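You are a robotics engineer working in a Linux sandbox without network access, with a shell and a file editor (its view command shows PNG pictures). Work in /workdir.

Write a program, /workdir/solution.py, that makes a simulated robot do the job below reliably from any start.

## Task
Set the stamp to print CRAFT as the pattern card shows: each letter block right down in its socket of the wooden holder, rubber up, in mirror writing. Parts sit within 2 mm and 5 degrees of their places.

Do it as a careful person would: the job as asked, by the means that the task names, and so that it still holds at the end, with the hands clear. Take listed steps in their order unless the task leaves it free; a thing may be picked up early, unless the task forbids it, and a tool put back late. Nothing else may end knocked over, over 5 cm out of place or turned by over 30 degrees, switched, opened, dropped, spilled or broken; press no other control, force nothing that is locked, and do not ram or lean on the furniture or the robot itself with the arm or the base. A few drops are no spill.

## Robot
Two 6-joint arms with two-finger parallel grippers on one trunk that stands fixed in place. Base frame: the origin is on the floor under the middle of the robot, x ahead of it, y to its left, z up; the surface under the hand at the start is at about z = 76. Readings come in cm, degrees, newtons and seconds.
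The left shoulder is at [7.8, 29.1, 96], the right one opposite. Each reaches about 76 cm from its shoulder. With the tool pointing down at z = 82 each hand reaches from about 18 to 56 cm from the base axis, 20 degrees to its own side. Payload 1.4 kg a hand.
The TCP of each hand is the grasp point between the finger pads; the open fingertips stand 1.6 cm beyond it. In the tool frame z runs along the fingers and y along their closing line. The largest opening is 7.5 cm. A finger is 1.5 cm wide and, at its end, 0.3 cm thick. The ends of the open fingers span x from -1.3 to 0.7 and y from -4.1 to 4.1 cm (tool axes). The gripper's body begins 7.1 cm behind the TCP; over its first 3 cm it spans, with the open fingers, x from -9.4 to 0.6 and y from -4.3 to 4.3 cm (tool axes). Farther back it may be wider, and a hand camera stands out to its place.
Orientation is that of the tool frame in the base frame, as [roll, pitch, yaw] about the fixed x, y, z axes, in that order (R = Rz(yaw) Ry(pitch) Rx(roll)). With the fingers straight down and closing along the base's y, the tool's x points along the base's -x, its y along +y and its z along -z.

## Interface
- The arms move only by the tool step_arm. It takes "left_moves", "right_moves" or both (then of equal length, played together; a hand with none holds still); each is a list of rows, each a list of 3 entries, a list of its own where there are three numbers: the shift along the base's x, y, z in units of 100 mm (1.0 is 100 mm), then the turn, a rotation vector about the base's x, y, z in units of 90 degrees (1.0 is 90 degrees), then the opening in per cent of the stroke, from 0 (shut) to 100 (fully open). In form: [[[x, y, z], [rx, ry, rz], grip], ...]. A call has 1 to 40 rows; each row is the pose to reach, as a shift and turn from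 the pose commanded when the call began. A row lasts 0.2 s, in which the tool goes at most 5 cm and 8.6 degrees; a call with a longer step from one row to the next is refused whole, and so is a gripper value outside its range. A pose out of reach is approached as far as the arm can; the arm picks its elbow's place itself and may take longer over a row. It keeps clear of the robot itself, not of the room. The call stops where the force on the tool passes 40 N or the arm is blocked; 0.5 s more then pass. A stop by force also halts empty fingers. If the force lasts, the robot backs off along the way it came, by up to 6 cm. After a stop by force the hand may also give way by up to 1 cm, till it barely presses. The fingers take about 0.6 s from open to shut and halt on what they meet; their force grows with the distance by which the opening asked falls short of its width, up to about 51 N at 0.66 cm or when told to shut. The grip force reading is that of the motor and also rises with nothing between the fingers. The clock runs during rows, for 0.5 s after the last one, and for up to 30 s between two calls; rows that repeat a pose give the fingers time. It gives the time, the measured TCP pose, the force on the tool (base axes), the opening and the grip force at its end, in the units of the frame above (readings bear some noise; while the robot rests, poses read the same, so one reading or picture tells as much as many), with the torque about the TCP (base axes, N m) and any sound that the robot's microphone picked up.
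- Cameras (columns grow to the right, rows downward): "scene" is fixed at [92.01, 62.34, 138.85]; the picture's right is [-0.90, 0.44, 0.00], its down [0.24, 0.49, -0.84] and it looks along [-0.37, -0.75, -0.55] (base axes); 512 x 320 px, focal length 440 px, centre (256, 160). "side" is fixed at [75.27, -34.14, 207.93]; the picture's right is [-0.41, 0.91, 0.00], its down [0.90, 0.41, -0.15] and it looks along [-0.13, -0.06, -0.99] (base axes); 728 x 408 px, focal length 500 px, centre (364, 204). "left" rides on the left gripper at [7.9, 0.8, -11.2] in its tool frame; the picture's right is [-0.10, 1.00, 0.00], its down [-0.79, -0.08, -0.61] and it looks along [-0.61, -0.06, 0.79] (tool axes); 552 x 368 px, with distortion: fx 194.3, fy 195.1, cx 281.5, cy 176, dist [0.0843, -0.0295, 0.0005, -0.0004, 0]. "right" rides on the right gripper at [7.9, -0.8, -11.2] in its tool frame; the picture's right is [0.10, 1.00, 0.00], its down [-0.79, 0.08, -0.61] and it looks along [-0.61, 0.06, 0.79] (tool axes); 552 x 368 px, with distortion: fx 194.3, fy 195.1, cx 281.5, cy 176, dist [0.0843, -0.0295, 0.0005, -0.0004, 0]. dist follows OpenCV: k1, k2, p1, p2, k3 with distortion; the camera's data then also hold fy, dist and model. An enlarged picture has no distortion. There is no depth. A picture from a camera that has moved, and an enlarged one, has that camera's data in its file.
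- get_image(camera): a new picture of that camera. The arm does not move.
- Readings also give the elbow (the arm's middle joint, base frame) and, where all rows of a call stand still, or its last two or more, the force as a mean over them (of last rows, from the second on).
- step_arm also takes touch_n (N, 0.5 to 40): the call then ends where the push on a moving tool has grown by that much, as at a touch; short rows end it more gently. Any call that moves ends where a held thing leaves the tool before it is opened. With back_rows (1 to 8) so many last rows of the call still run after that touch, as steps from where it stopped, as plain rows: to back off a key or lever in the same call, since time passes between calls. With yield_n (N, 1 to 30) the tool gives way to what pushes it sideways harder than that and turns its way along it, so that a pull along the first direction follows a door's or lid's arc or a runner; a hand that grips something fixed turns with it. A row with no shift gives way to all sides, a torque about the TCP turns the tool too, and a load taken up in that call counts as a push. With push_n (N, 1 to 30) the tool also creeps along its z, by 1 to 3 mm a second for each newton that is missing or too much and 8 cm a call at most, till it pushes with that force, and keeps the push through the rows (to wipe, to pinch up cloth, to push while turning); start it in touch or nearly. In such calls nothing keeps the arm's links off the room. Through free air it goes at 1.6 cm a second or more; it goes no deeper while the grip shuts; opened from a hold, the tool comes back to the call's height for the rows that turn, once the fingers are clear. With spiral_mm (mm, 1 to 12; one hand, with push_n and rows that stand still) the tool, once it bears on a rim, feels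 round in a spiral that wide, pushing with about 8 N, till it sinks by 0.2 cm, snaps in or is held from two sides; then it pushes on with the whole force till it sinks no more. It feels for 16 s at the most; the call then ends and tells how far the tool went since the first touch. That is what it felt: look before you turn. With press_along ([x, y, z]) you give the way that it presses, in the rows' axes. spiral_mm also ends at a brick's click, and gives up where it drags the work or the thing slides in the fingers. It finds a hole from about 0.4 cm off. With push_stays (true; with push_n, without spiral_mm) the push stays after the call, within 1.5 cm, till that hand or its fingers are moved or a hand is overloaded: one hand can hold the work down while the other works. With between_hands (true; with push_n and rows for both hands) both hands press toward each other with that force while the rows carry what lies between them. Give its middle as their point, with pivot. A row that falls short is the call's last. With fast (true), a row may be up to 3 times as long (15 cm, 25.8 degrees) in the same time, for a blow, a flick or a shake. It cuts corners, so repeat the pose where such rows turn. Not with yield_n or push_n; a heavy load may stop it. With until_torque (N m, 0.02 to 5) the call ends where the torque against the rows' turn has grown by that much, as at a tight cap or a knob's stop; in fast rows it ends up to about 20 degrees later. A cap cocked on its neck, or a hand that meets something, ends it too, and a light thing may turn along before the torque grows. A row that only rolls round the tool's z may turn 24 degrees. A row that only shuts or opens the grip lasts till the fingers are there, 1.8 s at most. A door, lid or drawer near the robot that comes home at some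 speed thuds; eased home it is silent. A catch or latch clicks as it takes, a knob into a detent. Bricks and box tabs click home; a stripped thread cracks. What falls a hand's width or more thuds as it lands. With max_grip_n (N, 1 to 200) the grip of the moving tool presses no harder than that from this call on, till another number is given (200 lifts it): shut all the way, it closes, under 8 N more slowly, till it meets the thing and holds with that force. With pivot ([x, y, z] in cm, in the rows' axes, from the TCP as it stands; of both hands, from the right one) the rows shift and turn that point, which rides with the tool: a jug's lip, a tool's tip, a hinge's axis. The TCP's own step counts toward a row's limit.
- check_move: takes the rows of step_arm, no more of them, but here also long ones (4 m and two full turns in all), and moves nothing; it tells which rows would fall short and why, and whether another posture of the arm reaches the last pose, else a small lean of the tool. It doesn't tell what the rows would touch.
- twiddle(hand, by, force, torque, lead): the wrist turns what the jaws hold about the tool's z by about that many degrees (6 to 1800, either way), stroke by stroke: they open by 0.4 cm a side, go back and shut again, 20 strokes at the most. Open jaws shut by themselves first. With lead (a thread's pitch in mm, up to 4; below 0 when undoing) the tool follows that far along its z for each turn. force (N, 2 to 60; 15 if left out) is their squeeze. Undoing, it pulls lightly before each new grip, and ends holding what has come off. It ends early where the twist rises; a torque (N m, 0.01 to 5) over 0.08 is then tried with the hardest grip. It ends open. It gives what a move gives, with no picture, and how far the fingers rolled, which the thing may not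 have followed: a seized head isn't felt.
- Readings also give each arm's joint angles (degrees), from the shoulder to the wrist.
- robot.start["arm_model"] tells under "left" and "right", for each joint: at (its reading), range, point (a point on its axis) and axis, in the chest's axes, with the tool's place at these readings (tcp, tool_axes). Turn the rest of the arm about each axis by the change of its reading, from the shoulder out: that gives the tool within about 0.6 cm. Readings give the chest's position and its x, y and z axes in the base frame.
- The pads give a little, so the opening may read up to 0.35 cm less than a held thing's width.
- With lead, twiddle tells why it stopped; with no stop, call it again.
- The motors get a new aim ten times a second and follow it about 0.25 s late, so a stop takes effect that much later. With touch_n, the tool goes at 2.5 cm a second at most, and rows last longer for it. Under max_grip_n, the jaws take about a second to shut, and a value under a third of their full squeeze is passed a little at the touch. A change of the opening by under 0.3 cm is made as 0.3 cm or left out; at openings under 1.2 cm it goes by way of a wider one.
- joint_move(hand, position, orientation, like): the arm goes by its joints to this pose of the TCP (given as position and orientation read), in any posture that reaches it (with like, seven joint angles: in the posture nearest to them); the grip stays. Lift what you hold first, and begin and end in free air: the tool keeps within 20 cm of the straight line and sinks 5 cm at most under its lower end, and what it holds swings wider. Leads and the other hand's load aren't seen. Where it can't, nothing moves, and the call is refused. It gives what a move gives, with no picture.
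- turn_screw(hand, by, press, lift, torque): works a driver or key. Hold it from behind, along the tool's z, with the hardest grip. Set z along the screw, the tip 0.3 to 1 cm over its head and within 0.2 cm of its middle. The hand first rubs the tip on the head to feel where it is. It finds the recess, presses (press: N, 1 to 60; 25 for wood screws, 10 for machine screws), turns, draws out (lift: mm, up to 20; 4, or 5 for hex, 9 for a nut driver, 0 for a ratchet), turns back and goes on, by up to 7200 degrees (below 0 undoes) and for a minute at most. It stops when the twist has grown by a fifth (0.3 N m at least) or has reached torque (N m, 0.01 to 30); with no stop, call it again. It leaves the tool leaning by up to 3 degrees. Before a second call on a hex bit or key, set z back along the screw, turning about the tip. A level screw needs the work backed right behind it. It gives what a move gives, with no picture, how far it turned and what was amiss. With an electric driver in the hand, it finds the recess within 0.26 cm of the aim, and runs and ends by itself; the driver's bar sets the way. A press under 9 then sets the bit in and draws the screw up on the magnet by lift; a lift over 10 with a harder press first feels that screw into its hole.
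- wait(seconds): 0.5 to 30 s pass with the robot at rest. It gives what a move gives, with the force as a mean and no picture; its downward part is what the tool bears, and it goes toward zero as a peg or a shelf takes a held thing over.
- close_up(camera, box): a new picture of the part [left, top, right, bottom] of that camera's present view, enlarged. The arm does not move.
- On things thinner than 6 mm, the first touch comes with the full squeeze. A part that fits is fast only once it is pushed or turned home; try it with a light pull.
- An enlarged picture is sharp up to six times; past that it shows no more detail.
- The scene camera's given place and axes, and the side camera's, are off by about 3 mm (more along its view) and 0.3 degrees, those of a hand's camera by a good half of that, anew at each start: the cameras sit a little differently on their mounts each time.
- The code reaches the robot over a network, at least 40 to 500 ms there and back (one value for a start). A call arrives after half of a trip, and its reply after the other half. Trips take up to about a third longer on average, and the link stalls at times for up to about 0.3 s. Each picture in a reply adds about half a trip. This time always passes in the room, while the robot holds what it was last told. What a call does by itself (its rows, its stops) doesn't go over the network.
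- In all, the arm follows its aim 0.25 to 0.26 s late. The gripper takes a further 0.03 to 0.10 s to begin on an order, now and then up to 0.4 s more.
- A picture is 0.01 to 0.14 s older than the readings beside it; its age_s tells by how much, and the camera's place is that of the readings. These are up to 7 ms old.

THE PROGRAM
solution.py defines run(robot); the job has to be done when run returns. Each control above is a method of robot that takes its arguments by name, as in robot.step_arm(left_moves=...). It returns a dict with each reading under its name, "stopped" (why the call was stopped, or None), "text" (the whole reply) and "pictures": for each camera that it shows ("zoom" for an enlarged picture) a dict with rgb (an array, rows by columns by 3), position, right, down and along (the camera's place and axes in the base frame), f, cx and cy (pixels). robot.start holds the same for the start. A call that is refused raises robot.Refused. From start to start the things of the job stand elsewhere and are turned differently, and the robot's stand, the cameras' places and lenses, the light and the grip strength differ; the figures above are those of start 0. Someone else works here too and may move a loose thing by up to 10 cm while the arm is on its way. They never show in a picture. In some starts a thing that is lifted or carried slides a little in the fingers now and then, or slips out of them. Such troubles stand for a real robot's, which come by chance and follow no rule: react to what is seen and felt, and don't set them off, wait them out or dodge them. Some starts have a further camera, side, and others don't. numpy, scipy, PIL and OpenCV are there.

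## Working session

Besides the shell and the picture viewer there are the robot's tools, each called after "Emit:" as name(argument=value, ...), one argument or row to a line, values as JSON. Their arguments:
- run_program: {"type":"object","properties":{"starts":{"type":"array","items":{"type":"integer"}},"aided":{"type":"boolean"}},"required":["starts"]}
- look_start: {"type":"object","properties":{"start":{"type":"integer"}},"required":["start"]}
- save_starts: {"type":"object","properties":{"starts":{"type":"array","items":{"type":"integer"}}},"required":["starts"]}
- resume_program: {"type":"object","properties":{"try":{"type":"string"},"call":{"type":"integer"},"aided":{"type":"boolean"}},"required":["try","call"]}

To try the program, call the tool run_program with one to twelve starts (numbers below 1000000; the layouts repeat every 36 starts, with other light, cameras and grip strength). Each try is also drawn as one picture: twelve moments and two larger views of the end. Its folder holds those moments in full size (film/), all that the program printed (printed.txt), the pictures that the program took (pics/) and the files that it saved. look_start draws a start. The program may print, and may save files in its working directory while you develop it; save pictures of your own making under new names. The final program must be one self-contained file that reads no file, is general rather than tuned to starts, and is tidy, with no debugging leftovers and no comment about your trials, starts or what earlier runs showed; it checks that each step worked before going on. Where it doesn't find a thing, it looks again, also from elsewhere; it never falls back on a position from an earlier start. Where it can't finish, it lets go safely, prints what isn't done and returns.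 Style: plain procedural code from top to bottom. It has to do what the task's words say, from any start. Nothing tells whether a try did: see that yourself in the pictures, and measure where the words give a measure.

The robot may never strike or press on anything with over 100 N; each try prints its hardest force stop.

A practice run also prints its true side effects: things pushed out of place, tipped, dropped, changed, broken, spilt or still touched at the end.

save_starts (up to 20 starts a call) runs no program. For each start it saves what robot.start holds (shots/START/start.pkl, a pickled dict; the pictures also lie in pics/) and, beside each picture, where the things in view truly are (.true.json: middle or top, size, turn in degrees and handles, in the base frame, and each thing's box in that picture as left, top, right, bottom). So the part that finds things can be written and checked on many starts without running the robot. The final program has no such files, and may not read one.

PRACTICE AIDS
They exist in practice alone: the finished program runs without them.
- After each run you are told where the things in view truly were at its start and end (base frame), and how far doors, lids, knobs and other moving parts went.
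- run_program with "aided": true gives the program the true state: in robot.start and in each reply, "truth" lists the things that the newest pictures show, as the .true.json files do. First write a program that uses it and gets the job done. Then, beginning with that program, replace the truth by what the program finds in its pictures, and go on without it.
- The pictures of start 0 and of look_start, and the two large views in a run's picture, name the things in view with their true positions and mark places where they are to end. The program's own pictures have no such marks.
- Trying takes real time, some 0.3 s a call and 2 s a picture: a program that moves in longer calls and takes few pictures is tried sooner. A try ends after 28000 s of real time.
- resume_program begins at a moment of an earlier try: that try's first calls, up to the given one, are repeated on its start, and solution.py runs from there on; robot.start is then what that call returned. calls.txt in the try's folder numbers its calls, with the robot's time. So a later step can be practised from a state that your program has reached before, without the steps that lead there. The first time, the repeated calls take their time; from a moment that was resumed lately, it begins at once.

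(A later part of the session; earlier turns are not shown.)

Emit:
run_program(
  starts=[3,6,9,10,12,14,16,19,21,26,29,33],
  aided=true,
)

```text
start 3: the program ran to its end; ended at 122 s after 61 calls; force stops 0; side effects: none; picture: runs/007_start3/film.png
truly, at the start (base frame, cm): stamp holder middle [46.4, -15.1, 77.5], turned -99.0 degrees; red letter block middle [38.3, -11.3, 77.5], turned -5.0 degrees; yellow letter block middle [59.7, -12.1, 77.5], turned -105.0 degrees; blue letter block middle [54.8, 17.7, 77.4], turned -13.0 degrees; green letter block middle [36.5, 9.1, 77.5], turned -50.0 degrees; orange letter block middle [50.3, 7.6, 78.3], turned -111.0 degrees; stamp pattern card middle [42.5, -35.6, 81.5], turned -119.0 degrees; purple letter block middle [49.0, 2.8, 78.3], turned -13.0 degrees; white letter block middle [43.8, 6.6, 78.3], turned -97.0 degrees; letter board middle [46.7, 5.9, 76.4], turned -103.0 degrees; folded paper strip middle [69.5, -16.6, 76.4], its own corners [[58.7, -18.5, 76.0], [74.0, -17.6, 76.2], [77.4, -14.5, 76.3], [58.7, -15.7, 76.1]], 94% lying open; felt pen middle [61.7, 23.2, 76.6], turned -175.0 degrees
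truly, at the end (base frame, cm): stamp holder middle [46.4, -15.1, 77.5], turned -99.0 degrees; red letter block middle [38.3, -11.3, 77.5], turned -5.0 degrees; yellow letter block middle [59.7, -12.1, 77.5], turned -105.0 degrees; blue letter block middle [54.8, 17.7, 77.4], turned -13.0 degrees; green letter block middle [36.5, 9.1, 77.5], turned -50.0 degrees; orange letter block middle [50.3, 7.6, 78.3], turned -111.0 degrees; stamp pattern card middle [42.5, -35.6, 81.5], turned -119.0 degrees; white letter block middle [43.8, 6.6, 78.3], turned -97.0 degrees
truly, parts that move: peg's sprung half turns from 0 (shut) to 14 (open) degrees: -0 at the start, -0 to -0 on the way, -0 at the end

start 6: the program ran to its end; ended at 108 s after 61 calls; force stops 0; side effects: none; picture: runs/007_start6/film.png
truly, at the start (base frame, cm): stamp holder middle [52.3, -17.0, 77.5], turned -89.0 degrees; red letter block middle [41.9, -17.6, 77.5], turned 18.0 degrees; yellow letter block middle [64.7, -4.1, 77.5], turned 125.0 degrees; blue letter block middle [56.0, 15.7, 78.0], turned 41.0 degrees; green letter block middle [50.6, 18.6, 77.5], turned -33.0 degrees; orange letter block middle [54.6, 6.7, 78.3], turned -95.0 degrees; white letter block middle [48.6, 4.0, 78.3], turned -81.0 degrees; purple letter block middle [54.6, 1.8, 78.3], turned 3.0 degrees; letter board middle [51.6, 4.2, 76.4], turned -87.0 degrees; stamp pattern card middle [54.4, -38.4, 81.5], turned -107.0 degrees
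truly, at the end (base frame, cm): stamp holder middle [52.3, -17.0, 77.5], turned -89.0 degrees; red letter block middle [41.9, -17.6, 77.5], turned 18.0 degrees; yellow letter block middle [64.7, -4.1, 77.5], turned 125.0 degrees; blue letter block middle [56.0, 15.7, 78.0], turned 41.0 degrees; green letter block middle [50.6, 18.6, 77.5], turned -33.0 degrees; orange letter block middle [54.6, 6.7, 78.3], turned -95.0 degrees; stamp pattern card middle [54.4, -38.4, 81.5], turned -107.0 degrees
truly, parts that move: peg's sprung half turns from 0 (shut) to 14 (open) degrees: -0 at the start, -0 to -0 on the way, -0 at the end

start 9: the program ran to its end; ended at 105 s after 57 calls; force stops 0; side effects: none; picture: runs/007_start9/film.png
truly, at the start (base frame, cm): stamp holder middle [50.7, -8.5, 77.5], turned -66.0 degrees; red letter block middle [37.8, 6.3, 77.1], turned -169.0 degrees; yellow letter block middle [70.7, 1.6, 77.5], turned 164.0 degrees; blue letter block middle [66.7, 23.5, 77.5], turned -36.0 degrees; green letter block middle [37.5, 23.0, 77.4], turned -75.0 degrees; orange letter block middle [49.3, 16.9, 78.3], turned -96.0 degrees; white letter block middle [43.3, 14.3, 78.3], turned -82.0 degrees; stamp pattern card middle [46.0, -28.9, 81.5], turned -132.0 degrees; purple letter block middle [49.3, 12.0, 78.3], turned 2.0 degrees; letter board middle [46.3, 14.4, 76.4], turned -88.0 degrees; felt pen middle [59.9, 33.0, 76.6], turned -171.0 degrees
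truly, at the end (base frame, cm): stamp holder middle [50.7, -8.5, 77.5], turned -66.0 degrees; red letter block middle [37.8, 6.3, 77.1], turned -169.0 degrees; yellow letter block middle [70.7, 1.6, 77.5], turned 164.0 degrees; blue letter block middle [66.7, 23.5, 77.5], turned -36.0 degrees; green letter block middle [37.5, 23.0, 77.4], turned -75.0 degrees; orange letter block middle [49.3, 16.9, 78.3], turned -96.0 degrees; stamp pattern card middle [46.0, -28.9, 81.5], turned -132.0 degrees; white letter block middle [43.3, 14.3, 78.3], turned -82.0 degrees; letter board middle [46.3, 14.4, 76.4], turned -88.0 degrees; felt pen middle [59.9, 33.0, 76.6], turned -171.0 degrees; purple letter block middle [49.3, 12.0, 78.3], turned 2.0 degrees
truly, parts that move: peg's sprung half turns from 0 (shut) to 14 (open) degrees: -0 at the start, -0 to -0 on the way, -0 at the end; glue stick knob turns from 0 (shut) to 360 (open) degrees: -0 at the start, -0 to -0 on the way, -0 at the end

start 10: the program ran to its end; ended at 120 s after 61 calls; force stops 0; side effects: none; picture: runs/007_start10/film.png
truly, at the start (base frame, cm): stamp holder middle [43.8, -14.2, 77.5], turned -70.0 degrees; red letter block middle [33.4, -14.2, 77.5], turned -112.0 degrees; yellow letter block middle [50.3, 0.6, 77.9], turned -98.0 degrees; blue letter block middle [29.8, 11.2, 77.5], turned 108.0 degrees; green letter block middle [39.3, 22.8, 77.5], turned -126.0 degrees; orange letter block middle [44.7, 10.2, 78.3], turned -93.0 degrees; white letter block middle [38.8, 7.2, 78.3], turned -79.0 degrees; letter board middle [41.8, 7.5, 76.4], turned -85.0 degrees; purple letter block middle [44.9, 5.3, 78.3], turned 5.0 degrees; pen cap middle [54.1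, 22.8, 76.6], turned -166.0 degrees; felt pen middle [52.7, 28.0, 76.6], turned -166.0 degrees; stamp pattern card middle [49.1, -37.7, 81.5], turned -118.0 degrees; peg's sprung half middle [63.4, 26.5, 77.1], turned to -0.0 degrees (shut 0.0, open 14.0); clothes peg middle [63.1, 27.1, 76.4], turned -65.0 degrees; paper strip middle [68.9, 13.6, 76.1], its own corners [[82.3, 19.7, 76.1], [54.7, 10.0, 76.1], [55.6, 7.5, 76.0], [83.2, 17.2, 76.1]], 100% lying open; paper strip middle [69.1, 11.8, 76.1], its own corners [[83.2, 16.2, 76.1], [54.3, 9.7, 76.1], [55.1, 7.1, 76.3], [84.0, 13.6, 76.0]], 100% lying open
truly, at the end (base frame, cm): stamp holder middle [43.8, -14.2, 77.5], turned -70.0 degrees; red letter block middle [33.4, -14.2, 77.5], turned -112.0 degrees; yellow letter block middle [50.3, 0.6, 77.9], turned -98.0 degrees; blue letter block middle [29.8, 11.2, 77.5], turned 108.0 degrees; green letter block middle [39.3, 22.8, 77.5], turned -126.0 degrees; orange letter block middle [44.7, 10.2, 78.3], turned -93.0 degrees; stamp pattern card middle [49.1, -37.7, 81.5], turned -118.0 degrees; felt pen middle [52.7, 28.0, 76.6], turned -166.0 degrees; pen cap middle [54.1, 22.8, 76.6], turned -166.0 degrees; white letter block middle [38.8, 7.2, 78.3], turned -79.0 degrees; letter board middle [41.8, 7.5, 76.4], turned -85.0 degrees; lamp head middle [65.9, 55.2, 106.1], turned to 27.6 degrees (shut -20.0, open 70.0)
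truly, parts that move: peg's sprung half turns from 0 (shut) to 14 (open) degrees: -0 at the start, -0 to -0 on the way, -0 at the end; lamp head turns from -20 (shut) to 70 (open) degrees: 27.6 at the start, 27.6 to 27.6 on the way, 27.6 at the end

start 12: the program ran to its end; ended at 116 s after 63 calls; force stops 0; side effects: none; picture: runs/007_start12/film.png
truly, at the start (base frame, cm): stamp holder middle [53.1, -19.1, 77.5], turned -93.0 degrees; red letter block middle [42.7, -11.0, 77.5], turned -176.0 degrees; yellow letter block middle [58.0, -7.4, 78.3], turned -100.0 degrees; blue letter block middle [57.6, 14.3, 77.4], turned -178.0 degrees; green letter block middle [40.6, 1.7, 77.5], turned 3.0 degrees; orange letter block middle [57.0, 4.4, 78.3], turned -103.0 degrees; white letter block middle [50.7, 2.6, 78.3], turned -89.0 degrees; purple letter block middle [56.3, -0.4, 78.3], turned -5.0 degrees; letter board middle [53.6, 2.3, 76.4], turned -95.0 degrees; stamp pattern card middle [57.9, -40.9, 81.5], turned -122.0 degrees
truly, at the end (base frame, cm): stamp holder middle [53.1, -19.1, 77.5], turned -93.0 degrees; red letter block middle [42.7, -11.0, 77.5], turned -176.0 degrees; yellow letter block middle [58.0, -7.4, 78.3], turned -100.0 degrees; blue letter block middle [57.6, 14.3, 77.4], turned -178.0 degrees; green letter block middle [40.6, 1.7, 77.5], turned 3.0 degrees; orange letter block middle [57.0, 4.4, 78.3], turned -103.0 degrees; stamp pattern card middle [57.9, -40.9, 81.5], turned -122.0 degrees
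truly, parts that move: peg's sprung half turns from 0 (shut) to 14 (open) degrees: -0 at the start, -0 to -0 on the way, -0 at the end

start 14: the program ran to its end; ended at 116 s after 62 calls; force stops 0; side effects: none; picture: runs/007_start14/film.png
truly, at the start (base frame, cm): stamp holder middle [42.2, -16.7, 77.5], turned -89.0 degrees; red letter block middle [39.3, -6.1, 77.1], turned 47.0 degrees; yellow letter block middle [45.4, -2.7, 78.3], turned 19.0 degrees; blue letter block middle [53.6, 6.9, 77.5], turned 27.0 degrees; green letter block middle [41.2, 14.6, 78.3], turned 68.0 degrees; orange letter block middle [46.8, 8.0, 78.3], turned -102.0 degrees; stamp pattern card middle [44.1, -36.4, 81.5], turned -95.0 degrees; white letter block middle [40.6, 6.1, 78.3], turned -88.0 degrees; purple letter block middle [46.3, 3.2, 78.3], turned -4.0 degrees; letter board middle [43.6, 5.9, 76.4], turned -94.0 degrees; felt pen middle [56.8, 25.1, 76.6], turned -171.0 degrees; folded paper strip middle [67.5, -14.0, 76.4], its own corners [[56.8, -16.7, 76.0], [72.0, -14.6, 76.2], [75.2, -11.3, 76.3], [56.7, -13.9, 76.1]], 94% lying open; pen cap middle [57.7, 19.8, 76.6], turned -171.0 degrees
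truly, at the end (base frame, cm): stamp holder middle [42.2, -16.7, 77.5], turned -89.0 degrees; red letter block middle [39.3, -6.1, 77.1], turned 47.0 degrees; yellow letter block middle [45.4, -2.7, 78.3], turned 19.0 degrees; blue letter block middle [53.6, 6.9, 77.5], turned 27.0 degrees; green letter block middle [41.2, 14.6, 78.3], turned 68.0 degrees; orange letter block middle [46.8, 8.0, 78.3], turned -102.0 degrees; stamp pattern card middle [44.1, -36.4, 81.5], turned -95.0 degrees; felt pen middle [56.8, 25.1, 76.6], turned -171.0 degrees; white letter block middle [40.6, 6.1, 78.3], turned -88.0 degrees
truly, parts that move: peg's sprung half turns from 0 (shut) to 14 (open) degrees: -0 at the start, -0 to -0 on the way, -0 at the end

start 16: the program ran to its end; ended at 108 s after 63 calls; force stops 0; side effects: none; picture: runs/007_start16/film.png
truly, at the start (base frame, cm): stamp holder middle [50.0, -22.0, 77.5], turned -84.0 degrees; red letter block middle [32.7, -8.4, 77.5], turned -35.0 degrees; yellow letter block middle [48.0, -13.0, 77.1], turned 139.0 degrees; blue letter block middle [59.7, 6.3, 77.5], turned -134.0 degrees; green letter block middle [49.0, 14.8, 77.5], turned -91.0 degrees; orange letter block middle [51.1, 1.5, 78.3], turned -101.0 degrees; stamp pattern card middle [47.1, -44.3, 81.5], turned -113.0 degrees; white letter block middle [44.9, -0.5, 78.3], turned -87.0 degrees; purple letter block middle [50.6, -3.4, 78.3], turned -3.0 degrees; letter board middle [47.8, -0.7, 76.4], turned -93.0 degrees; felt pen middle [61.6, 18.0, 76.6], turned -174.0 degrees
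truly, at the end (base frame, cm): stamp holder middle [50.0, -22.0, 77.5], turned -84.0 degrees; red letter block middle [32.7, -8.4, 77.5], turned -35.0 degrees; yellow letter block middle [48.0, -13.0, 77.1], turned 139.0 degrees; blue letter block middle [59.7, 6.3, 77.5], turned -134.0 degrees; green letter block middle [49.0, 14.8, 77.5], turned -91.0 degrees; orange letter block middle [51.1, 1.5, 78.3], turned -101.0 degrees; stamp pattern card middle [47.1, -44.3, 81.5], turned -113.0 degrees; white letter block middle [44.9, -0.5, 78.3], turned -87.0 degrees; purple letter block middle [50.6, -3.4, 78.3], turned -3.0 degrees
truly, parts that move: peg's sprung half turns from 0 (shut) to 14 (open) degrees: -0 at the start, -0 to -0 on the way, -0 at the end; peg's sprung half turns from 0 (shut) to 14 (open) degrees: -0 at the start, -0 to -0 on the way, -0 at the end; peg's sprung half turns from 0 (shut) to 14 (open) degrees: -0 at the start, -0 to -0 on the way, -0 at the end; glue stick knob turns from 0 (shut) to 360 (open) degrees: -0 at the start, -0 to -0 on the way, -0 at the end

start 19: the program ran to its end; ended at 110 s after 62 calls; force stops 0; side effects: none; picture: runs/007_start19/film.png
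truly, at the start (base frame, cm): stamp holder middle [46.4, -18.9, 77.5], turned -89.0 degrees; red letter block middle [48.2, -8.5, 77.4], turned 6.0 degrees; yellow letter block middle [60.3, -10.1, 77.5], turned -111.0 degrees; blue letter block middle [52.2, 11.9, 77.5], turned 145.0 degrees; green letter block middle [38.2, 8.6, 78.3], turned -176.0 degrees; orange letter block middle [44.4, 6.8, 78.3], turned -91.0 degrees; stamp pattern card middle [47.9, -40.7, 81.5], turned -91.0 degrees; white letter block middle [38.7, 3.6, 78.3], turned -77.0 degrees; purple letter block middle [44.8, 1.9, 78.3], turned 7.0 degrees; felt pen middle [53.3, 23.0, 76.6], turned -168.0 degrees; letter board middle [41.7, 4.0, 76.4], turned -83.0 degrees; lamp head middle [67.6, 49.6, 106.1], turned to 27.6 degrees (shut -20.0, open 70.0); pen cap middle [54.4, 17.8, 76.6], turned -168.0 degrees; folded paper strip middle [65.8, -15.5, 76.4], its own corners [[55.3, -18.7, 76.0], [70.4, -15.9, 76.2], [73.4, -12.4, 76.3], [55.1, -16.0, 76.1]], 94% lying open; lamp switch middle [65.5, 45.8, 78.7], turned to 12.0 degrees (shut -12.0, open 12.0); work lamp middle [67.6, 49.4, 91.1], turned -77.0 degrees
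truly, at the end (base frame, cm): stamp holder middle [46.4, -18.9, 77.5], turned -89.0 degrees; red letter block middle [48.2, -8.5, 77.4], turned 6.0 degrees; yellow letter block middle [60.3, -10.1, 77.5], turned -111.0 degrees; blue letter block middle [52.2, 11.9, 77.5], turned 145.0 degrees; green letter block middle [38.2, 8.6, 78.3], turned -176.0 degrees; orange letter block middle [44.4, 6.8, 78.3], turned -91.0 degrees; stamp pattern card middle [47.9, -40.7, 81.5], turned -91.0 degrees; felt pen middle [53.3, 23.0, 76.6], turned -168.0 degrees; pen cap middle [54.4, 17.8, 76.6], turned -168.0 degrees; white letter block middle [38.7, 3.6, 78.3], turned -77.0 degrees; lamp head middle [67.6, 49.6, 106.1], turned to 27.6 degrees (shut -20.0, open 70.0)
truly, parts that move: lamp head turns from -20 (shut) to 70 (open) degrees: 27.6 at the start, 27.6 to 27.6 on the way, 27.6 at the end; lamp switch turns from -12 (shut) to 12 (open) degrees: 12 at the start, 12 to 12 on the way, 12 at the end; peg's sprung half turns from 0 (shut) to 14 (open) degrees: -0 at the start, -0 to -0 on the way, -0 at the end; peg's sprung half turns from 0 (shut) to 14 (open) degrees: -0 at the start, -0 to -0 on the way, -0 at the end; peg's sprung half turns from 0 (shut) to 14 (open) degrees: -0 at the start, -0 to -0 on the way, -0 at the end

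start 21: the program ran to its end; ended at 127 s after 63 calls; force stops 0; side effects: none; picture: runs/007_start21/film.png
truly, at the start (base frame, cm): stamp holder middle [39.2, -21.6, 77.5], turned -104.0 degrees; red letter block middle [30.0, -7.7, 77.1], turned 119.0 degrees; yellow letter block middle [41.5, -10.4, 78.3], turned -59.0 degrees; blue letter block middle [55.7, 6.8, 77.5], turned 171.0 degrees; green letter block middle [37.1, 12.4, 77.4], turned -19.0 degrees; orange letter block middle [44.1, 1.1, 78.3], turned -108.0 degrees; stamp pattern card middle [36.8, -46.5, 81.5], turned -129.0 degrees; purple letter block middle [43.1, -3.7, 78.3], turned -10.0 degrees; white letter block middle [37.7, -0.3, 78.3], turned -94.0 degrees; letter board middle [40.6, -0.8, 76.4], turned -100.0 degrees; folded paper strip middle [62.7, -22.5, 76.4], its own corners [[51.9, -24.1, 76.0], [67.2, -23.6, 76.2], [70.7, -20.5, 76.3], [52.0, -21.4, 76.1]], 94% lying open; felt pen middle [55.9, 17.5, 76.6], turned -177.0 degrees; pen cap middle [56.3, 12.1, 76.6], turned -177.0 degrees
truly, at the end (base frame, cm): stamp holder middle [39.2, -21.6, 77.5], turned -104.0 degrees; red letter block middle [30.0, -7.7, 77.1], turned 119.0 degrees; yellow letter block middle [41.5, -10.4, 78.3], turned -59.0 degrees; blue letter block middle [55.7, 6.8, 77.5], turned 171.0 degrees; green letter block middle [37.1, 12.4, 77.4], turned -19.0 degrees; orange letter block middle [44.1, 1.1, 78.3], turned -108.0 degrees; stamp pattern card middle [36.8, -46.5, 81.5], turned -129.0 degrees; purple letter block middle [43.1, -3.7, 78.3], turned -10.0 degrees; white letter block middle [37.7, -0.3, 78.3], turned -94.0 degrees; glue cap middle [59.1, -56.1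, 83.4], turned -96.0 degrees; letter board middle [40.6, -0.8, 76.4], turned -100.0 degrees; glue stick middle [59.1, -56.1, 80.3], turned -96.0 degrees; folded paper strip middle [62.7, -22.5, 76.4], its own corners [[51.9, -24.1, 76.0], [67.2, -23.6, 76.2], [70.7, -20.5, 76.3], [52.0, -21.4, 76.1]], 94% lying open; felt pen middle [55.9, 17.5, 76.6], turned -177.0 degrees
truly, parts that move: peg's sprung half turns from 0 (shut) to 14 (open) degrees: -0 at the start, -0 to -0 on the way, -0 at the end

start 26: the program ran to its end; ended at 108 s after 59 calls; force stops 0; side effects: none; picture: runs/007_start26/film.png
truly, at the start (base frame, cm): stamp holder middle [49.2, -23.3, 77.5], turned -60.0 degrees; red letter block middle [36.3, -10.6, 77.5], turned -107.0 degrees; yellow letter block middle [63.8, -14.2, 77.5], turned 131.0 degrees; blue letter block middle [56.1, 2.0, 77.1], turned 99.0 degrees; green letter block middle [40.9, 6.8, 78.3], turned 42.0 degrees; orange letter block middle [49.8, 0.1, 78.3], turned -98.0 degrees; stamp pattern card middle [44.6, -48.0, 81.5], turned -142.0 degrees; white letter block middle [43.7, -2.3, 78.3], turned -84.0 degrees; purple letter block middle [49.6, -4.8, 78.3], turned 0.0 degrees; letter board middle [46.7, -2.3, 76.4], turned -90.0 degrees; felt pen middle [59.6, 16.6, 76.6], turned -171.0 degrees; folded paper strip middle [70.3, -22.5, 76.4], its own corners [[59.7, -25.2, 76.0], [74.9, -23.1, 76.2], [78.1, -19.8, 76.3], [59.5, -22.5, 76.1]], 94% lying open
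truly, at the end (base frame, cm): stamp holder middle [49.2, -23.3, 77.5], turned -60.0 degrees; red letter block middle [36.3, -10.6, 77.5], turned -107.0 degrees; yellow letter block middle [63.8, -14.2, 77.5], turned 131.0 degrees; blue letter block middle [56.1, 2.0, 77.1], turned 99.0 degrees; green letter block middle [40.9, 6.8, 78.3], turned 42.0 degrees; orange letter block middle [49.8, 0.1, 78.3], turned -98.0 degrees; stamp pattern card middle [44.6, -48.0, 81.5], turned -142.0 degrees; white letter block middle [43.7, -2.3, 78.3], turned -84.0 degrees; purple letter block middle [49.6, -4.8, 78.3], turned 0.0 degrees; letter board middle [46.7, -2.3, 76.4], turned -90.0 degrees
truly, parts that move: peg's sprung half turns from 0 (shut) to 14 (open) degrees: -0 at the start, -0 to -0 on the way, -0 at the end

start 29: the program ran to its end; ended at 120 s after 63 calls; force stops 0; side effects: none; picture: runs/007_start29/film.png
truly, at the start (base frame, cm): stamp holder middle [47.5, -18.6, 77.5], turned -103.0 degrees; red letter block middle [32.8, 1.4, 77.5], turned 163.0 degrees; yellow letter block middle [50.0, -5.9, 78.3], turned -139.0 degrees; blue letter block middle [52.4, 17.3, 77.5], turned 96.0 degrees; green letter block middle [38.9, 15.1, 77.9], turned 17.0 degrees; orange letter block middle [47.7, 5.6, 78.3], turned -100.0 degrees; white letter block middle [41.5, 3.5, 78.3], turned -86.0 degrees; purple letter block middle [47.2, 0.7, 78.3], turned -2.0 degrees; letter board middle [44.5, 3.4, 76.4], turned -92.0 degrees; stamp pattern card middle [44.9, -40.7, 81.5], turned -115.0 degrees; felt pen middle [58.1, 22.2, 76.6], turned -174.0 degrees; folded paper strip middle [67.0, -17.3, 76.4], its own corners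 [[56.2, -19.6, 76.0], [71.5, -18.2, 76.2], [74.8, -15.0, 76.3], [56.2, -16.8, 76.1]], 94% lying open
truly, at the end (base frame, cm): stamp holder middle [47.5, -18.6, 77.5], turned -103.0 degrees; red letter block middle [32.8, 1.4, 77.5], turned 163.0 degrees; yellow letter block middle [50.0, -5.9, 78.3], turned -139.0 degrees; blue letter block middle [52.4, 17.3, 77.5], turned 96.0 degrees; green letter block middle [38.9, 15.1, 77.9], turned 17.0 degrees; orange letter block middle [47.7, 5.6, 78.3], turned -100.0 degrees; stamp pattern card middle [44.9, -40.7, 81.5], turned -115.0 degrees; felt pen middle [58.1, 22.2, 76.6], turned -174.0 degrees
truly, parts that move: peg's sprung half turns from 0 (shut) to 14 (open) degrees: -0 at the start, -0 to -0 on the way, -0 at the end; peg's sprung half turns from 0 (shut) to 14 (open) degrees: -0 at the start, -0 to -0 on the way, -0 at the end; peg's sprung half turns from 0 (shut) to 14 (open) degrees: -0 at the start, -0 to -0 on the way, -0 at the end; glue stick knob turns from 0 (shut) to 360 (open) degrees: -0 at the start, -0 to -0 on the way, -0 at the end

start 33: the program ran to its end; ended at 109 s after 61 calls; force stops 0; side effects: none; picture: runs/007_start33/film.png
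truly, at the start (base frame, cm): stamp holder middle [43.2, -17.4, 77.5], turned -81.0 degrees; red letter block middle [32.1, -12.1, 77.5], turned 139.0 degrees; yellow letter block middle [50.9, -12.1, 77.5], turned -101.0 degrees; blue letter block middle [46.3, 15.9, 77.9], turned 20.0 degrees; green letter block middle [33.6, 7.1, 77.5], turned 137.0 degrees; orange letter block middle [47.1, 6.6, 78.3], turned -105.0 degrees; white letter block middle [40.7, 4.9, 78.3], turned -91.0 degrees; stamp pattern card middle [35.9, -40.0, 81.5], turned -99.0 degrees; letter board middle [43.7, 4.6, 76.4], turned -97.0 degrees; purple letter block middle [46.3, 1.7, 78.3], turned -7.0 degrees; pen cap middle [58.9, 16.9, 76.6], turned -178.0 degrees; folded paper strip middle [64.7, -17.7, 76.4], its own corners [[53.8, -19.2, 76.0], [69.1, -18.9, 76.2], [72.6, -15.9, 76.3], [54.0, -16.4, 76.1]], 94% lying open; glue cap middle [60.4, -51.2, 83.4], turned -97.0 degrees; felt pen middle [58.6, 22.3, 76.6], turned -178.0 degrees; paper strip middle [67.1, -34.4, 76.1], its own corners [[77.6, -23.8, 76.1], [55.0, -43.2, 76.1], [56.6, -45.2, 76.1], [79.2, -25.7, 76.1]], 100% lying open; glue stick middle [60.4, -51.2, 80.3], turned -97.0 degrees
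truly, at the end (base frame, cm): stamp holder middle [43.2, -17.4, 77.5], turned -81.0 degrees; red letter block middle [32.1, -12.1, 77.5], turned 139.0 degrees; yellow letter block middle [50.9, -12.1, 77.5], turned -101.0 degrees; blue letter block middle [46.3, 15.9, 77.9], turned 20.0 degrees; green letter block middle [33.6, 7.1, 77.5], turned 137.0 degrees; orange letter block middle [47.1, 6.6, 78.3], turned -105.0 degrees; stamp pattern card middle [35.9, -40.0, 81.5], turned -99.0 degrees; glue cap middle [60.4, -51.2, 83.4], turned -97.0 degrees; glue stick middle [60.4, -51.2, 80.3], turned -97.0 degrees; paper circle middle [53.0, -58.4, 76.0], its own corners [[51.4, -56.3, 76.0], [50.9, -60.1, 76.0], [54.7, -60.5, 76.0], [55.1, -56.8, 76.0]], 100% lying open; white letter block middle [40.7, 4.9, 78.3], turned -91.0 degrees; glue stick knob middle [60.4, -51.2, 76.6], turned to -0.0 degrees (shut 0.0, open 360.0); felt pen middle [58.6, 22.3, 76.6], turned -178.0 degrees
truly, parts that move: glue stick knob turns from 0 (shut) to 360 (open) degrees: -0 at the start, -0 to -0 on the way, -0 at the end; peg's sprung half turns from 0 (shut) to 14 (open) degrees: -0 at the start, -0 to -0 on the way, -0 at the end
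```

```bash
cd /workdir; cat > tools/data.py <<'E'
import pickle,glob,cv2,numpy as np
def load(run):
    L=pickle.load(open(f'/workdir/runs/{run}/log.pkl','rb'))
    fs=[f for f in sorted(glob.glob(f'/workdir/runs/{run}/pics/*.png')) if '/000_' not in f]
    assert len(fs)==len(L),(len(fs),len(L))
    for e,f in zip(L,fs):
        e['cam']['rgb']=cv2.imread(f)[:,:,::-1].copy(); e['file']=f; e['run']=run
    return L
RUNS=[f'007_start{s}' for s in [3,6,9,10,12,14,16,19,21,26,29,33]]
def sheet(ims,path,cols=4,size=(414,276)):
    ims=[cv2.resize(i,size,interpolation=cv2.INTER_AREA) for i in ims]
    ims+=[np.zeros_like(ims[0])]*(-len(ims)%cols)
    cv2.imwrite(path,np.vstack([np.hstack(ims[i:i+cols]) for i in range(0,len(ims),cols)])[:,:,::-1])
E
python3 - <<'E'
import sys; sys.path.insert(0,'tools')
from data import *
L=load('007_start9')
print([(e['hand'][0],e['tag'].replace(' letter block','')) for e in L])
sheet([e['cam']['rgb'] for e in L][:25],'out/a.png',5,(345,230))
E
```

```text
[('l', 'near'), ('l', 'tips'), ('l', 'far'), ('l', 'far red'), ('l', 'far yellow'), ('l', 'far blue'), ('l', 'far green'), ('l', 'far orange'), ('l', 'far white'), ('l', 'far purple'), ('l', 'hover red'), ('l', 'hover blue'), ('l', 'hover green'), ('l', 'hover orange'), ('l', 'holder'), ('l', 'holder'), ('r', 'near'), ('r', 'tips'), ('r', 'far'), ('r', 'far yellow'), ('r', 'far holder'), ('r', 'holder'), ('r', 'holder'), ('r', 'holder'), ('r', 'holder'), ('r', 'holder'), ('r', 'holder')]
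```

View /workdir/out/a.png

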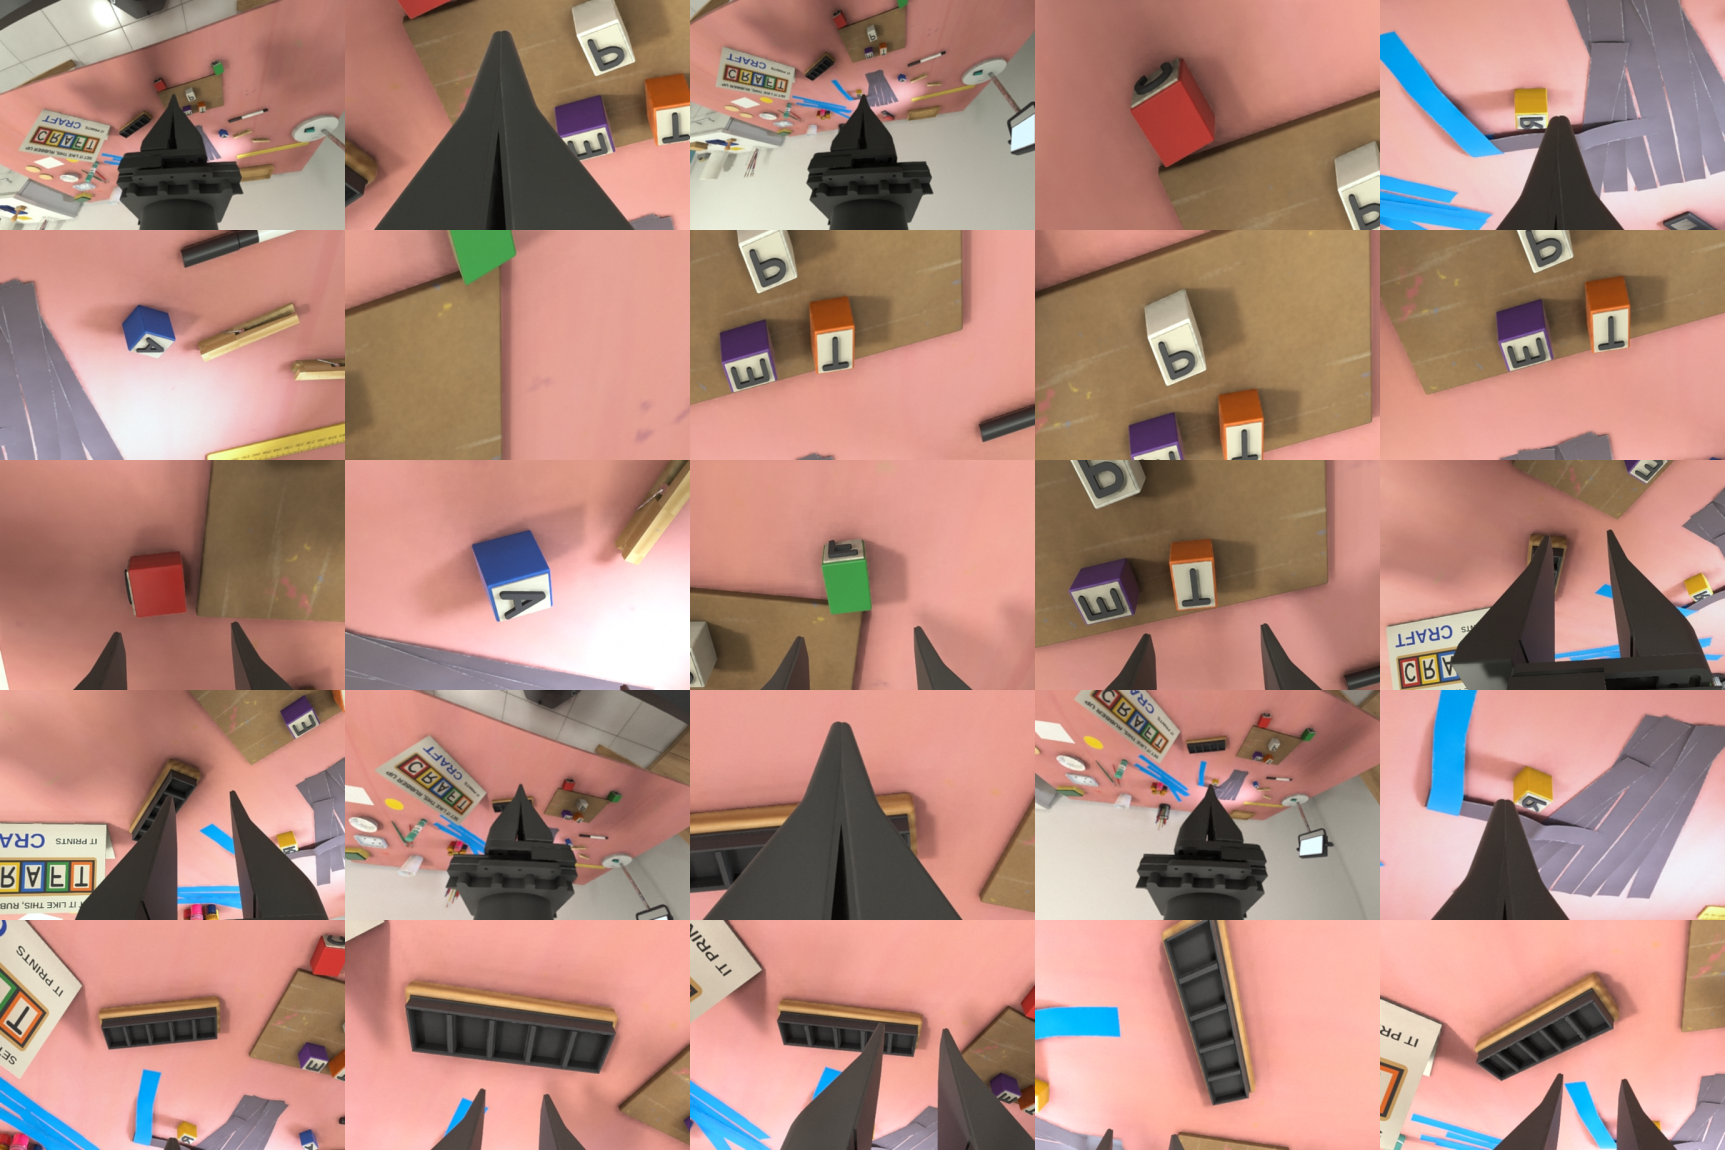

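```bash
cd /workdir; python3 - <<'E'
import sys; sys.path.insert(0,'tools')
from data import *
np.set_printoptions(precision=2,suppress=True,linewidth=170)
rng={'red':(-10,12,.62),'orange':(14,30,.72),'yellow':(36,55,.62),'green':(90,150,.35),'blue':(210,240,.5),'purple':(255,295,.4)}
tiles=[]
for run in RUNS:
    L=load(run); out=[]
    for e in L:
        im=e['cam']['rgb']; hsv=cv2.cvtColor(im.astype(np.float32)/255,cv2.COLOR_RGB2HSV); h=(hsv[...,0]+20)%360-20
        if e['tag']=='near':
            m=(abs(h)<20)&(hsv[...,1]>.25)&(hsv[...,1]<.6)&(hsv[...,2]>.3)
            out.append(f"{e['hand'][0]} tab {np.median(im[m],0).astype(int)}")
        if e['tag'].startswith('hover'):
            n=e['tag'].split()[1]; a,b,s=rng[n]
            m=(h>a)&(h<b)&(hsv[...,1]>s)&(hsv[...,2]>.12); m=cv2.erode(m.astype(np.uint8),np.ones((5,5)))>0
            if m.sum()>50:
                out.append(f"{e['hand'][0]} {n[0]} h{np.percentile(h[m],3):.0f}-{np.percentile(h[m],97):.0f} s{np.percentile(hsv[...,1][m],3):.2f}-{np.percentile(hsv[...,1][m],97):.2f}")
                y,x=np.median(np.argwhere(m),0).astype(int); pad=cv2.copyMakeBorder(im,90,90,90,90,0); tiles.append(pad[y+10:y+190,x:x+180])
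    print(run[4:],' | '.join(out))
sheet(tiles,'out/a.png',12,(140,140))
E
```

```text
start3 l tab [190 123 108] | l b h214-217 s0.64-0.70 | l g h108-116 s0.45-0.55 | l o h20-23 s0.83-0.92 | r tab [232 149 129] | r r h4-5 s0.72-0.77 | r y h37-40 s0.86-0.90
start6 l tab [193 120 108] | l o h18-21 s0.75-0.92 | r tab [195 117 106] | r r h2-4 s0.70-0.79 | r y h36-43 s0.73-0.93
start9 l tab [179 120 108] | l r h3-5 s0.64-0.76 | l b h219-229 s0.53-0.68 | l g h123-125 s0.51-0.58 | l o h22-23 s0.80-0.88 | r tab [206 136 124]
start10 l tab [182 115 107] | l g h114-120 s0.40-0.48 | l o h19-22 s0.80-0.89 | r tab [238 145 133] | r r h2-4 s0.73-0.78 | r y h41-46 s0.81-0.96
start12 l tab [184 115 104] | l b h218-228 s0.53-0.67 | l o h21-22 s0.89-0.93 | r tab [218 139 124] | r r h3-4 s0.70-0.76 | r y h40-47 s0.73-0.97 | r g h109-116 s0.39-0.52
start14 l tab [169 112 102] | l b h217-227 s0.54-0.66 | l g h92-118 s0.43-0.63 | l o h20-25 s0.81-0.95 | r tab [210 136 122] | r r h2-4 s0.70-0.78 | r y h39-44 s0.76-0.92
start16 l tab [148 103 101] | l b h220-230 s0.56-0.69 | l g h92-130 s0.37-0.51 | r tab [209 129 115] | r r h3-5 s0.67-0.79 | r y h42-44 s0.82-0.92 | r o h20-21 s0.80-0.92
start19 l tab [224 138 118] | l g h91-108 s0.46-0.60 | l o h20-22 s0.81-0.89 | r tab [160 102  90] | r r h3-6 s0.71-0.80 | r y h38-41 s0.84-0.89
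start21 l tab [183 117 113] | l b h222-233 s0.53-0.65 | l g h121-127 s0.47-0.56 | r tab [175 106 101] | r r h1-3 s0.74-0.80 | r y h37-42 s0.74-0.92 | r o h19-21 s0.86-0.93
start26 l tab [183 111 102] | l g h108-113 s0.41-0.48 | r tab [191 117 105] | r r h3-4 s0.71-0.77 | r y h36-41 s0.75-0.91 | r o h19-21 s0.74-0.90
start29 l tab [174 105  90] | l g h93-113 s0.53-0.61 | l o h19-22 s0.77-0.94 | r tab [186 115  99] | r r h4-6 s0.68-0.79 | r y h37-42 s0.78-0.96
start33 l tab [214 134 122] | l b h219-228 s0.51-0.65 | l o h19-21 s0.76-0.89 | r tab [203 125 114] | r r h2-5 s0.66-0.79 | r y h36-41 s0.82-0.90
```

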